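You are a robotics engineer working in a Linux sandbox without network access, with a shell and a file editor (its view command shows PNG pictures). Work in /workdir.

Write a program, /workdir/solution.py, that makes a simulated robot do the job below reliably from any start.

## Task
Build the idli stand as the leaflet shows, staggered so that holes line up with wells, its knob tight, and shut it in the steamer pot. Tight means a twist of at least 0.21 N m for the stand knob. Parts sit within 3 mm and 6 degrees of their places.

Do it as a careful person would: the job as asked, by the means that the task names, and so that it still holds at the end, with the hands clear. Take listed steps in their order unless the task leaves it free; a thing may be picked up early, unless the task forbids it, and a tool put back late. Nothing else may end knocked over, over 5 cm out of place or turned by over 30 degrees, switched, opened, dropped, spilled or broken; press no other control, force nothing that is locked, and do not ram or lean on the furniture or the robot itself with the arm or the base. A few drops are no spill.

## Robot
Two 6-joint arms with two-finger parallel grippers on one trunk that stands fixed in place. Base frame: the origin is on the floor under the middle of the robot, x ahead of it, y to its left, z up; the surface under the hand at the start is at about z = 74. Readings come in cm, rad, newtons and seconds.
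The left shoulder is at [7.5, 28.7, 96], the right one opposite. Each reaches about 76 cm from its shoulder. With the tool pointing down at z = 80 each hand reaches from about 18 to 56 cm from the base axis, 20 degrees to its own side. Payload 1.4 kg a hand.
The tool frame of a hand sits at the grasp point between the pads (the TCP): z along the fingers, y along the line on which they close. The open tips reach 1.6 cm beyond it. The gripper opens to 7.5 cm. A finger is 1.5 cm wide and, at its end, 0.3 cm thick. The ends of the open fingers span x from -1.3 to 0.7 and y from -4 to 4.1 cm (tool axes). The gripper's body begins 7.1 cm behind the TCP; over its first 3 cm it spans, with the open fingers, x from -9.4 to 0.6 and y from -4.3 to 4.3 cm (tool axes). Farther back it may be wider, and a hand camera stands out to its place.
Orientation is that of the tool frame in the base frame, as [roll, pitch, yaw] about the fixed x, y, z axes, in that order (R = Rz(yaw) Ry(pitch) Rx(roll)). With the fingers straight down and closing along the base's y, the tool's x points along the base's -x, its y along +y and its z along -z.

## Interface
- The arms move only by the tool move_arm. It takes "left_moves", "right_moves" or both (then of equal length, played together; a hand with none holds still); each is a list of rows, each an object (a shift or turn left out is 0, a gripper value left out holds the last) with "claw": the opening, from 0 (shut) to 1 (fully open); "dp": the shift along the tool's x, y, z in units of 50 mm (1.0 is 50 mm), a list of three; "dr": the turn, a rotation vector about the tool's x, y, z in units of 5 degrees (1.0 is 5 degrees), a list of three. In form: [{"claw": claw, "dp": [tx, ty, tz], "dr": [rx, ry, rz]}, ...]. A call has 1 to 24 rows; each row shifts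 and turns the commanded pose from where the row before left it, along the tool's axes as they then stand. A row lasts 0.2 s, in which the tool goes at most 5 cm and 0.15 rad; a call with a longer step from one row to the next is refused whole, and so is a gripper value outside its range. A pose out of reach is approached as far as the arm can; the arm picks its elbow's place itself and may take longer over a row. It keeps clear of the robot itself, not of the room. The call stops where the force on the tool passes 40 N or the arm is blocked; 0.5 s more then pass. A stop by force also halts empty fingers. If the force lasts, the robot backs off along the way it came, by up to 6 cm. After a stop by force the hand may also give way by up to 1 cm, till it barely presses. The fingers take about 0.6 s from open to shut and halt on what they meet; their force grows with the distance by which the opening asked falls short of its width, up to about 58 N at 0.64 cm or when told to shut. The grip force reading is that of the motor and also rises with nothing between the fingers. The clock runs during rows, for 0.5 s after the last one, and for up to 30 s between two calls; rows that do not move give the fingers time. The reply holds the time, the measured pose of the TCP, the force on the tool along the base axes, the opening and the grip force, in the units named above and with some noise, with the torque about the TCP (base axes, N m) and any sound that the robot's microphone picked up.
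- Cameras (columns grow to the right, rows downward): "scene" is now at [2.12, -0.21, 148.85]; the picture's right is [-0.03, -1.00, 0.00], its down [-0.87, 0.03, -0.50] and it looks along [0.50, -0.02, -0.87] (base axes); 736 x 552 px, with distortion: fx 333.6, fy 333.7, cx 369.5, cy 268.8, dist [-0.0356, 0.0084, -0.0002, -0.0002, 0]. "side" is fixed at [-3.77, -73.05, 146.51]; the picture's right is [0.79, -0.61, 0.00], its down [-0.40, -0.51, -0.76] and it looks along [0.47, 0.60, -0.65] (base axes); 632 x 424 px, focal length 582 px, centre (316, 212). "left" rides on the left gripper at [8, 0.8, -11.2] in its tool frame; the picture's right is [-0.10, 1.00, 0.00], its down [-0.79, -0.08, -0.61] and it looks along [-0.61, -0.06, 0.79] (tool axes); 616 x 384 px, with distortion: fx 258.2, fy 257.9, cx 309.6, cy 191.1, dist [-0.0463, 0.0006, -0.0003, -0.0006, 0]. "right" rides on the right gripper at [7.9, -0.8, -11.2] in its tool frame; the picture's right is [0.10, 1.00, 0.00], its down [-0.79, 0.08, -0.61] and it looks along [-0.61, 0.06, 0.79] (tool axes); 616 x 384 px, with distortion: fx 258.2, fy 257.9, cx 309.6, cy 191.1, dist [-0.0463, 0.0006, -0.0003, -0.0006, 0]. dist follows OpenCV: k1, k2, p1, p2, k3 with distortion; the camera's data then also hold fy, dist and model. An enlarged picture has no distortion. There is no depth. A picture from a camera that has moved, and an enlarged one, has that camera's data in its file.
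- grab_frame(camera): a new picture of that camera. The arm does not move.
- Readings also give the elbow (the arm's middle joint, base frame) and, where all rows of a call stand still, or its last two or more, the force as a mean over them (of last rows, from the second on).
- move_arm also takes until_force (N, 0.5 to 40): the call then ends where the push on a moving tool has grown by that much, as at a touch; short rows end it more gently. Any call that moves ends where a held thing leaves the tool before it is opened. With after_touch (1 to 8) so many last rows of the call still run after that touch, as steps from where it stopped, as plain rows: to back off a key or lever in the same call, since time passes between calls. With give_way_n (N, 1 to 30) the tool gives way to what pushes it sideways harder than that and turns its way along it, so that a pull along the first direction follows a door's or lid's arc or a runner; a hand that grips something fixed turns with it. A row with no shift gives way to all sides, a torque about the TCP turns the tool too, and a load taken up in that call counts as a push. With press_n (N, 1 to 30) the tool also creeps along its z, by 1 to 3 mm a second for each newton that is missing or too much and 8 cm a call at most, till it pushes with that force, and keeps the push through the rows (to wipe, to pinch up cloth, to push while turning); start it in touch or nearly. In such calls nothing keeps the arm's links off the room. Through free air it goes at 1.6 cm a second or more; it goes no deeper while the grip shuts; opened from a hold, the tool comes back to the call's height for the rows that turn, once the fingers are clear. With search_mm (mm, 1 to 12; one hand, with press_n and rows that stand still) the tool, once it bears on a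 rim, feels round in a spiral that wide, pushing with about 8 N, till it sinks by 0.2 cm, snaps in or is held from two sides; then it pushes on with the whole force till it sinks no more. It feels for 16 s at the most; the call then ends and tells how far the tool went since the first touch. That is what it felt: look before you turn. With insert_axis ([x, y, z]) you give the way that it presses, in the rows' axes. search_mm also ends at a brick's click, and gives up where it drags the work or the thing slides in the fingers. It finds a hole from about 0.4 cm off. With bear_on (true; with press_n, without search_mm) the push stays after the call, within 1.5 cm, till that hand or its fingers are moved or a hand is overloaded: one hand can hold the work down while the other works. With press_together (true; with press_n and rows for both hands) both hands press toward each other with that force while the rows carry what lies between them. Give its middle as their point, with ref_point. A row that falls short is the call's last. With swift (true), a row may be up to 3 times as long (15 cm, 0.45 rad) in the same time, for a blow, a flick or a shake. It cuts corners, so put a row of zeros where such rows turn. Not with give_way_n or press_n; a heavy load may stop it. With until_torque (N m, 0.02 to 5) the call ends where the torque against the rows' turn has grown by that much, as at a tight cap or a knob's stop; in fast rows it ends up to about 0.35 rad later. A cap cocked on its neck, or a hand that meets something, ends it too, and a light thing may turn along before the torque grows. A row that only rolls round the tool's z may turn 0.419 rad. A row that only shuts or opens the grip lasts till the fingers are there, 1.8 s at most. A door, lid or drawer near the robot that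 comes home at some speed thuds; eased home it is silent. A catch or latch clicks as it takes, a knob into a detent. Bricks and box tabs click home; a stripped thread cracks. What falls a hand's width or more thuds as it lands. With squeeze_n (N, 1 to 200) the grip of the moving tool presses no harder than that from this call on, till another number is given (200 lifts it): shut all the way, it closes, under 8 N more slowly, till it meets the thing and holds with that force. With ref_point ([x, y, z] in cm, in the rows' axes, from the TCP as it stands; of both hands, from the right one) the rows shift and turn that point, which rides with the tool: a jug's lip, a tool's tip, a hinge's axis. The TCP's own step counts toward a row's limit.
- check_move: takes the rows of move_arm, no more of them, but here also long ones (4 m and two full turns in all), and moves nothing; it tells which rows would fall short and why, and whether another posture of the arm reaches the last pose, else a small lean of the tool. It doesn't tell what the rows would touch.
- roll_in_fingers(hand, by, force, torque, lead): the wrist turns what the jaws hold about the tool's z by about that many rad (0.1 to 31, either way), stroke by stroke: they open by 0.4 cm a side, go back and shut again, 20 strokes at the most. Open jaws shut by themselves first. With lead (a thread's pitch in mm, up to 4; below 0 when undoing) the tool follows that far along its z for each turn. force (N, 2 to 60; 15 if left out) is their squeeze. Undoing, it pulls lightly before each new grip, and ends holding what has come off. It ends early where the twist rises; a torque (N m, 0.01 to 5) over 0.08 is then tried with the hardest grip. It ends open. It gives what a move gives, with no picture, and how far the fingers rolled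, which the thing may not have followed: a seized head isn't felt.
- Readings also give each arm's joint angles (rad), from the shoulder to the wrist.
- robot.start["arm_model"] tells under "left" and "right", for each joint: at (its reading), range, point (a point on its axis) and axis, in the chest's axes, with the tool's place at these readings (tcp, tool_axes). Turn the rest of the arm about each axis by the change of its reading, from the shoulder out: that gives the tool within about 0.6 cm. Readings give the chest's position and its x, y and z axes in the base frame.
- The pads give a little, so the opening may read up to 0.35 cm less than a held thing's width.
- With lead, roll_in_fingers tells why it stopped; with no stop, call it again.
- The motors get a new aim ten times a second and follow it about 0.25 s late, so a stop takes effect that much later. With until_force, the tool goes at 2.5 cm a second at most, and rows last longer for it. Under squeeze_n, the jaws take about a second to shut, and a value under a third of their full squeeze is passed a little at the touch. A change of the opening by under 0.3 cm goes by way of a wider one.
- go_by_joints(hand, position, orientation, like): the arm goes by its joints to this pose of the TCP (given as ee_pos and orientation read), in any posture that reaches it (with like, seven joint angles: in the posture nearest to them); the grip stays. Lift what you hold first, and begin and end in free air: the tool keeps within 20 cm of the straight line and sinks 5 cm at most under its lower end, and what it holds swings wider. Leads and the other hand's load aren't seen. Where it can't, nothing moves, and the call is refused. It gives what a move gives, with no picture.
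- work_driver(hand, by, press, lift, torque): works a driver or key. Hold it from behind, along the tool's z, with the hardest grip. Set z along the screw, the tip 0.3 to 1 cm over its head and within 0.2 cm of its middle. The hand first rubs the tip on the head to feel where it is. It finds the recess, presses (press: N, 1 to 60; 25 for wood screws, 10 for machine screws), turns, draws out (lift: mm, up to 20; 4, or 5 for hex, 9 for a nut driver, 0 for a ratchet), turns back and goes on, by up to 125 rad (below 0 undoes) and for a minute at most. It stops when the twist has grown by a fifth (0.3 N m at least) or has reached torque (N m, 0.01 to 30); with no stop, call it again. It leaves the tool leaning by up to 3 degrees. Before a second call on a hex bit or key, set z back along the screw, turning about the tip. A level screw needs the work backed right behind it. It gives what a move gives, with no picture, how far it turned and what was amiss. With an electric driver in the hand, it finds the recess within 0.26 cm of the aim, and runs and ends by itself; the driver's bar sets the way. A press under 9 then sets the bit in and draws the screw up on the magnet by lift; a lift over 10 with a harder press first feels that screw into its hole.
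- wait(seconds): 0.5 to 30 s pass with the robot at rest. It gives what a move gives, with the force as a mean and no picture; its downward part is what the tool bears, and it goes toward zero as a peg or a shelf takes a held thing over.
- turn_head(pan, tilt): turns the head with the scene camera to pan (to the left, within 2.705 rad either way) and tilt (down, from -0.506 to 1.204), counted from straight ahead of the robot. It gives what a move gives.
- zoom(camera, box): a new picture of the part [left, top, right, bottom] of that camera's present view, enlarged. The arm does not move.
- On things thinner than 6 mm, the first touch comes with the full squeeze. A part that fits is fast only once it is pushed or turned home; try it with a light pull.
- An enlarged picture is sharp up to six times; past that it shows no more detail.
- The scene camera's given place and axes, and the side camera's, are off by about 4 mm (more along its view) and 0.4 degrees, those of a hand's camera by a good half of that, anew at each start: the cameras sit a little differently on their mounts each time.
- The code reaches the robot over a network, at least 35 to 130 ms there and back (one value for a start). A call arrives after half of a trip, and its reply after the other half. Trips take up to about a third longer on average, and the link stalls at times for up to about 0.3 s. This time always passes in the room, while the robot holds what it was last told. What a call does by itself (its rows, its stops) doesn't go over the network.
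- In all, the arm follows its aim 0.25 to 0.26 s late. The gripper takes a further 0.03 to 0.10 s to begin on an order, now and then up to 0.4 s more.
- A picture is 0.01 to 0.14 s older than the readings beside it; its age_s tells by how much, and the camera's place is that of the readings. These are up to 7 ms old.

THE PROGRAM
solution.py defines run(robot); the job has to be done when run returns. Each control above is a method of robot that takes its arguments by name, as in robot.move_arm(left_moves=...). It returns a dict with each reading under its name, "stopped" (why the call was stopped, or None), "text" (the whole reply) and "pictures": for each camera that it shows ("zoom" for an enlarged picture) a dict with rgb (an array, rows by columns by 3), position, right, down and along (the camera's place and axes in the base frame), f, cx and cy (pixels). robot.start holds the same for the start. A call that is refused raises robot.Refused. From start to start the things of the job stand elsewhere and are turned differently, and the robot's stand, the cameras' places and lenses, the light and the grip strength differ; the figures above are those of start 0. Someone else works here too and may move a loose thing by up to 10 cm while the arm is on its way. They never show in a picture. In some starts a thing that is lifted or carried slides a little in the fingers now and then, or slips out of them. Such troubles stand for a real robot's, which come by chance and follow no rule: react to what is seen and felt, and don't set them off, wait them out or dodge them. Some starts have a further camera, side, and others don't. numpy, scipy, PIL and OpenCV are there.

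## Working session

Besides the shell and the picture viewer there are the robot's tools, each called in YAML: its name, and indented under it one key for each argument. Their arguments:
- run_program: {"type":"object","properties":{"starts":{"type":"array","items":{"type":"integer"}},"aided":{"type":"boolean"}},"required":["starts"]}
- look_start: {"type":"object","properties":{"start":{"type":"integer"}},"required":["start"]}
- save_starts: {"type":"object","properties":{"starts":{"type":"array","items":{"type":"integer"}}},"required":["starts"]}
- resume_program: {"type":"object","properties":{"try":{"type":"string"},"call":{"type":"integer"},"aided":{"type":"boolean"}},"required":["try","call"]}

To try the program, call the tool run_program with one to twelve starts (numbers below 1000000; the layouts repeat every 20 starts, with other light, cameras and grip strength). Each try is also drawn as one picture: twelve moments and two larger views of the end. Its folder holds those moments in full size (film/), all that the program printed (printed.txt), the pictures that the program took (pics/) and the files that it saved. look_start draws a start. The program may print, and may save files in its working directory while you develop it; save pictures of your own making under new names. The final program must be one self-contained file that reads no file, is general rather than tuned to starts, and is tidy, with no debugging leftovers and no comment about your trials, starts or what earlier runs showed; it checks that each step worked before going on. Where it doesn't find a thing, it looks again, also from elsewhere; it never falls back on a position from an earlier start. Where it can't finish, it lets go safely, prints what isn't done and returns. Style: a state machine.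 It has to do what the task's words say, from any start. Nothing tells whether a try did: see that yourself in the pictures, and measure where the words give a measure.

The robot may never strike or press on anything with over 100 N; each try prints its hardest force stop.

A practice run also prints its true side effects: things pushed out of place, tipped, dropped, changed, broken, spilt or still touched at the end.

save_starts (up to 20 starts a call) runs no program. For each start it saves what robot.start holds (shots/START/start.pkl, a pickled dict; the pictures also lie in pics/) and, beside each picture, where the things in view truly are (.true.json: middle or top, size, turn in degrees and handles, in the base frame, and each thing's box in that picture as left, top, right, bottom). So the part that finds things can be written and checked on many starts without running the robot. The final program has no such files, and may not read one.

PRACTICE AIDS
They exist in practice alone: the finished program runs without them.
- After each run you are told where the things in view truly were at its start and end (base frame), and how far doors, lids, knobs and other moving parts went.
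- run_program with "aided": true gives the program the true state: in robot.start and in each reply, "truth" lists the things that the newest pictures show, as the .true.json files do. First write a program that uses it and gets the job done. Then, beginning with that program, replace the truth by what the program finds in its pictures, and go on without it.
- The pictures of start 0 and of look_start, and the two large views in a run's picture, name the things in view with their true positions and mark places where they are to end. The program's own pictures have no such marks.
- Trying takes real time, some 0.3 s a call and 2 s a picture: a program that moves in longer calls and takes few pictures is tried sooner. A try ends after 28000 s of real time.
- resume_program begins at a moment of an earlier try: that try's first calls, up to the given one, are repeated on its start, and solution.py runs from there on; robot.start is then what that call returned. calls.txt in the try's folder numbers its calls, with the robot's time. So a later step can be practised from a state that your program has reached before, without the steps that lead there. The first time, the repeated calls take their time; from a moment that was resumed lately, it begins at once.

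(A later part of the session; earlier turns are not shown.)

View /workdir/runs/034_start254/film.png

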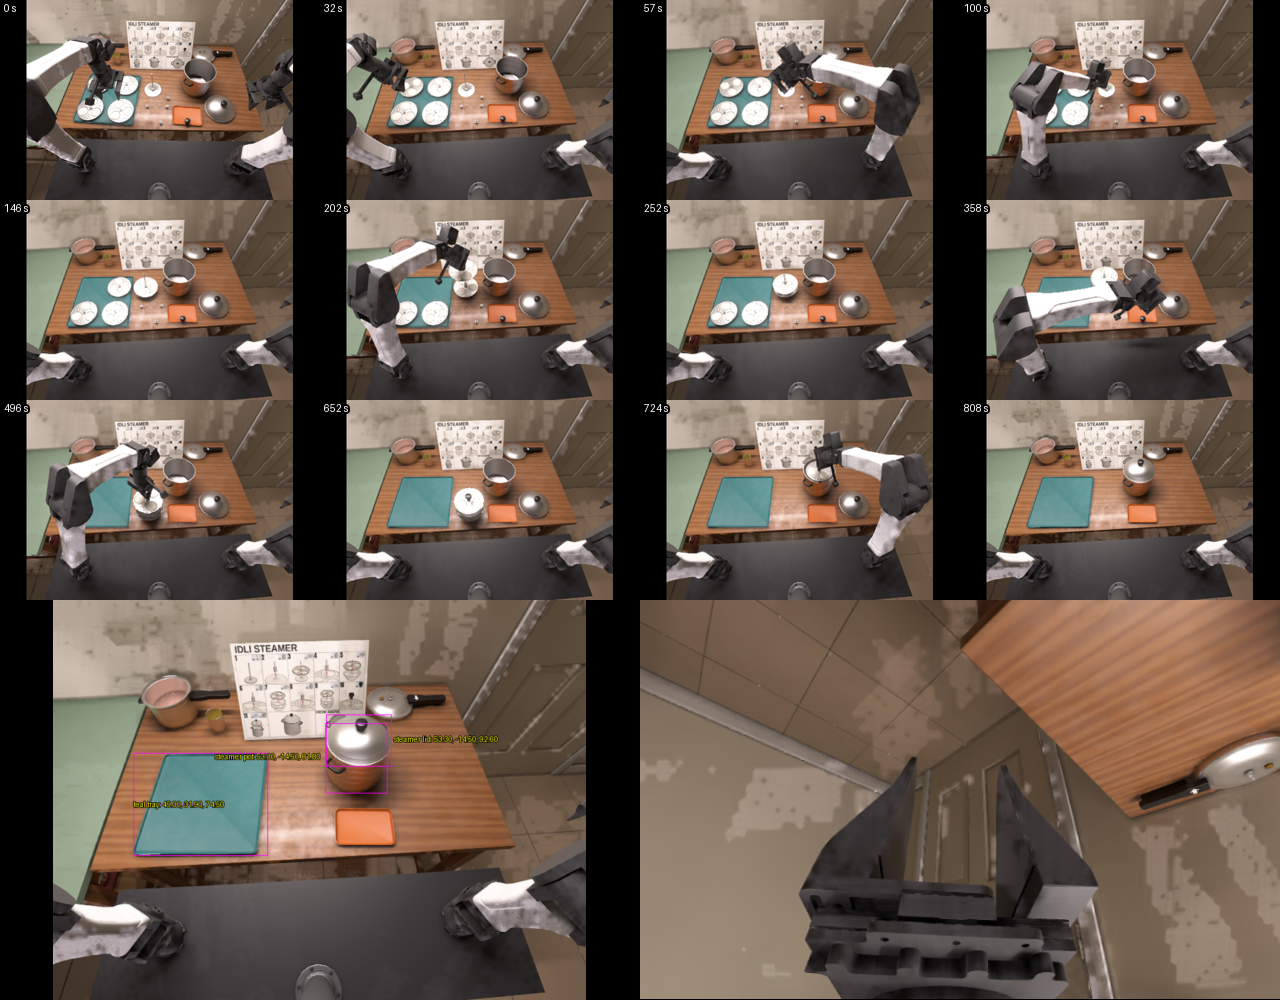

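```bash
cd /workdir && md5sum solution.py runs/034_start252/solution.py runs/034_start261/solution.py && grep -n "open(\|pickle\|truth\|imwrite\|imread" solution.py; grep -n "^import\|^from\|print(" solution.py; cat runs/034_start*/printed.txt | sort | uniq -c
```

```text
89ab1005136d251798a69c5f6cbb0949  solution.py
89ab1005136d251798a69c5f6cbb0949  runs/034_start252/solution.py
89ab1005136d251798a69c5f6cbb0949  runs/034_start261/solution.py
1300:        return self.in_the_open([(score, foot + height * UP) for height in heights for score, foot in
1303:    def in_the_open(self, peaks, most):
1455:            lying = (lying_knob_at(self.close(middle, 4.5), Pose(middle)) for middle in self.in_the_open(blots, 4))
6:import contextlib
7:import itertools
8:import time
10:import cv2
11:import numpy as np
12:from scipy.optimize import least_squares
13:from scipy.spatial import cKDTree
14:from scipy.spatial.transform import Rotation
2266:        print(f"Looking again: {trouble}.")
2286:        print("Not done: " + ", ".join(step for step, done in steps if not done) + ".")
2289:        print("The stand is built, its knob is tight and it is shut in the pot.")
      1 Looking again: the fingers have not closed on the plate.
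      1 Looking again: the spacer is not where it was.
     12 The stand is built, its knob is tight and it is shut in the pot.
```

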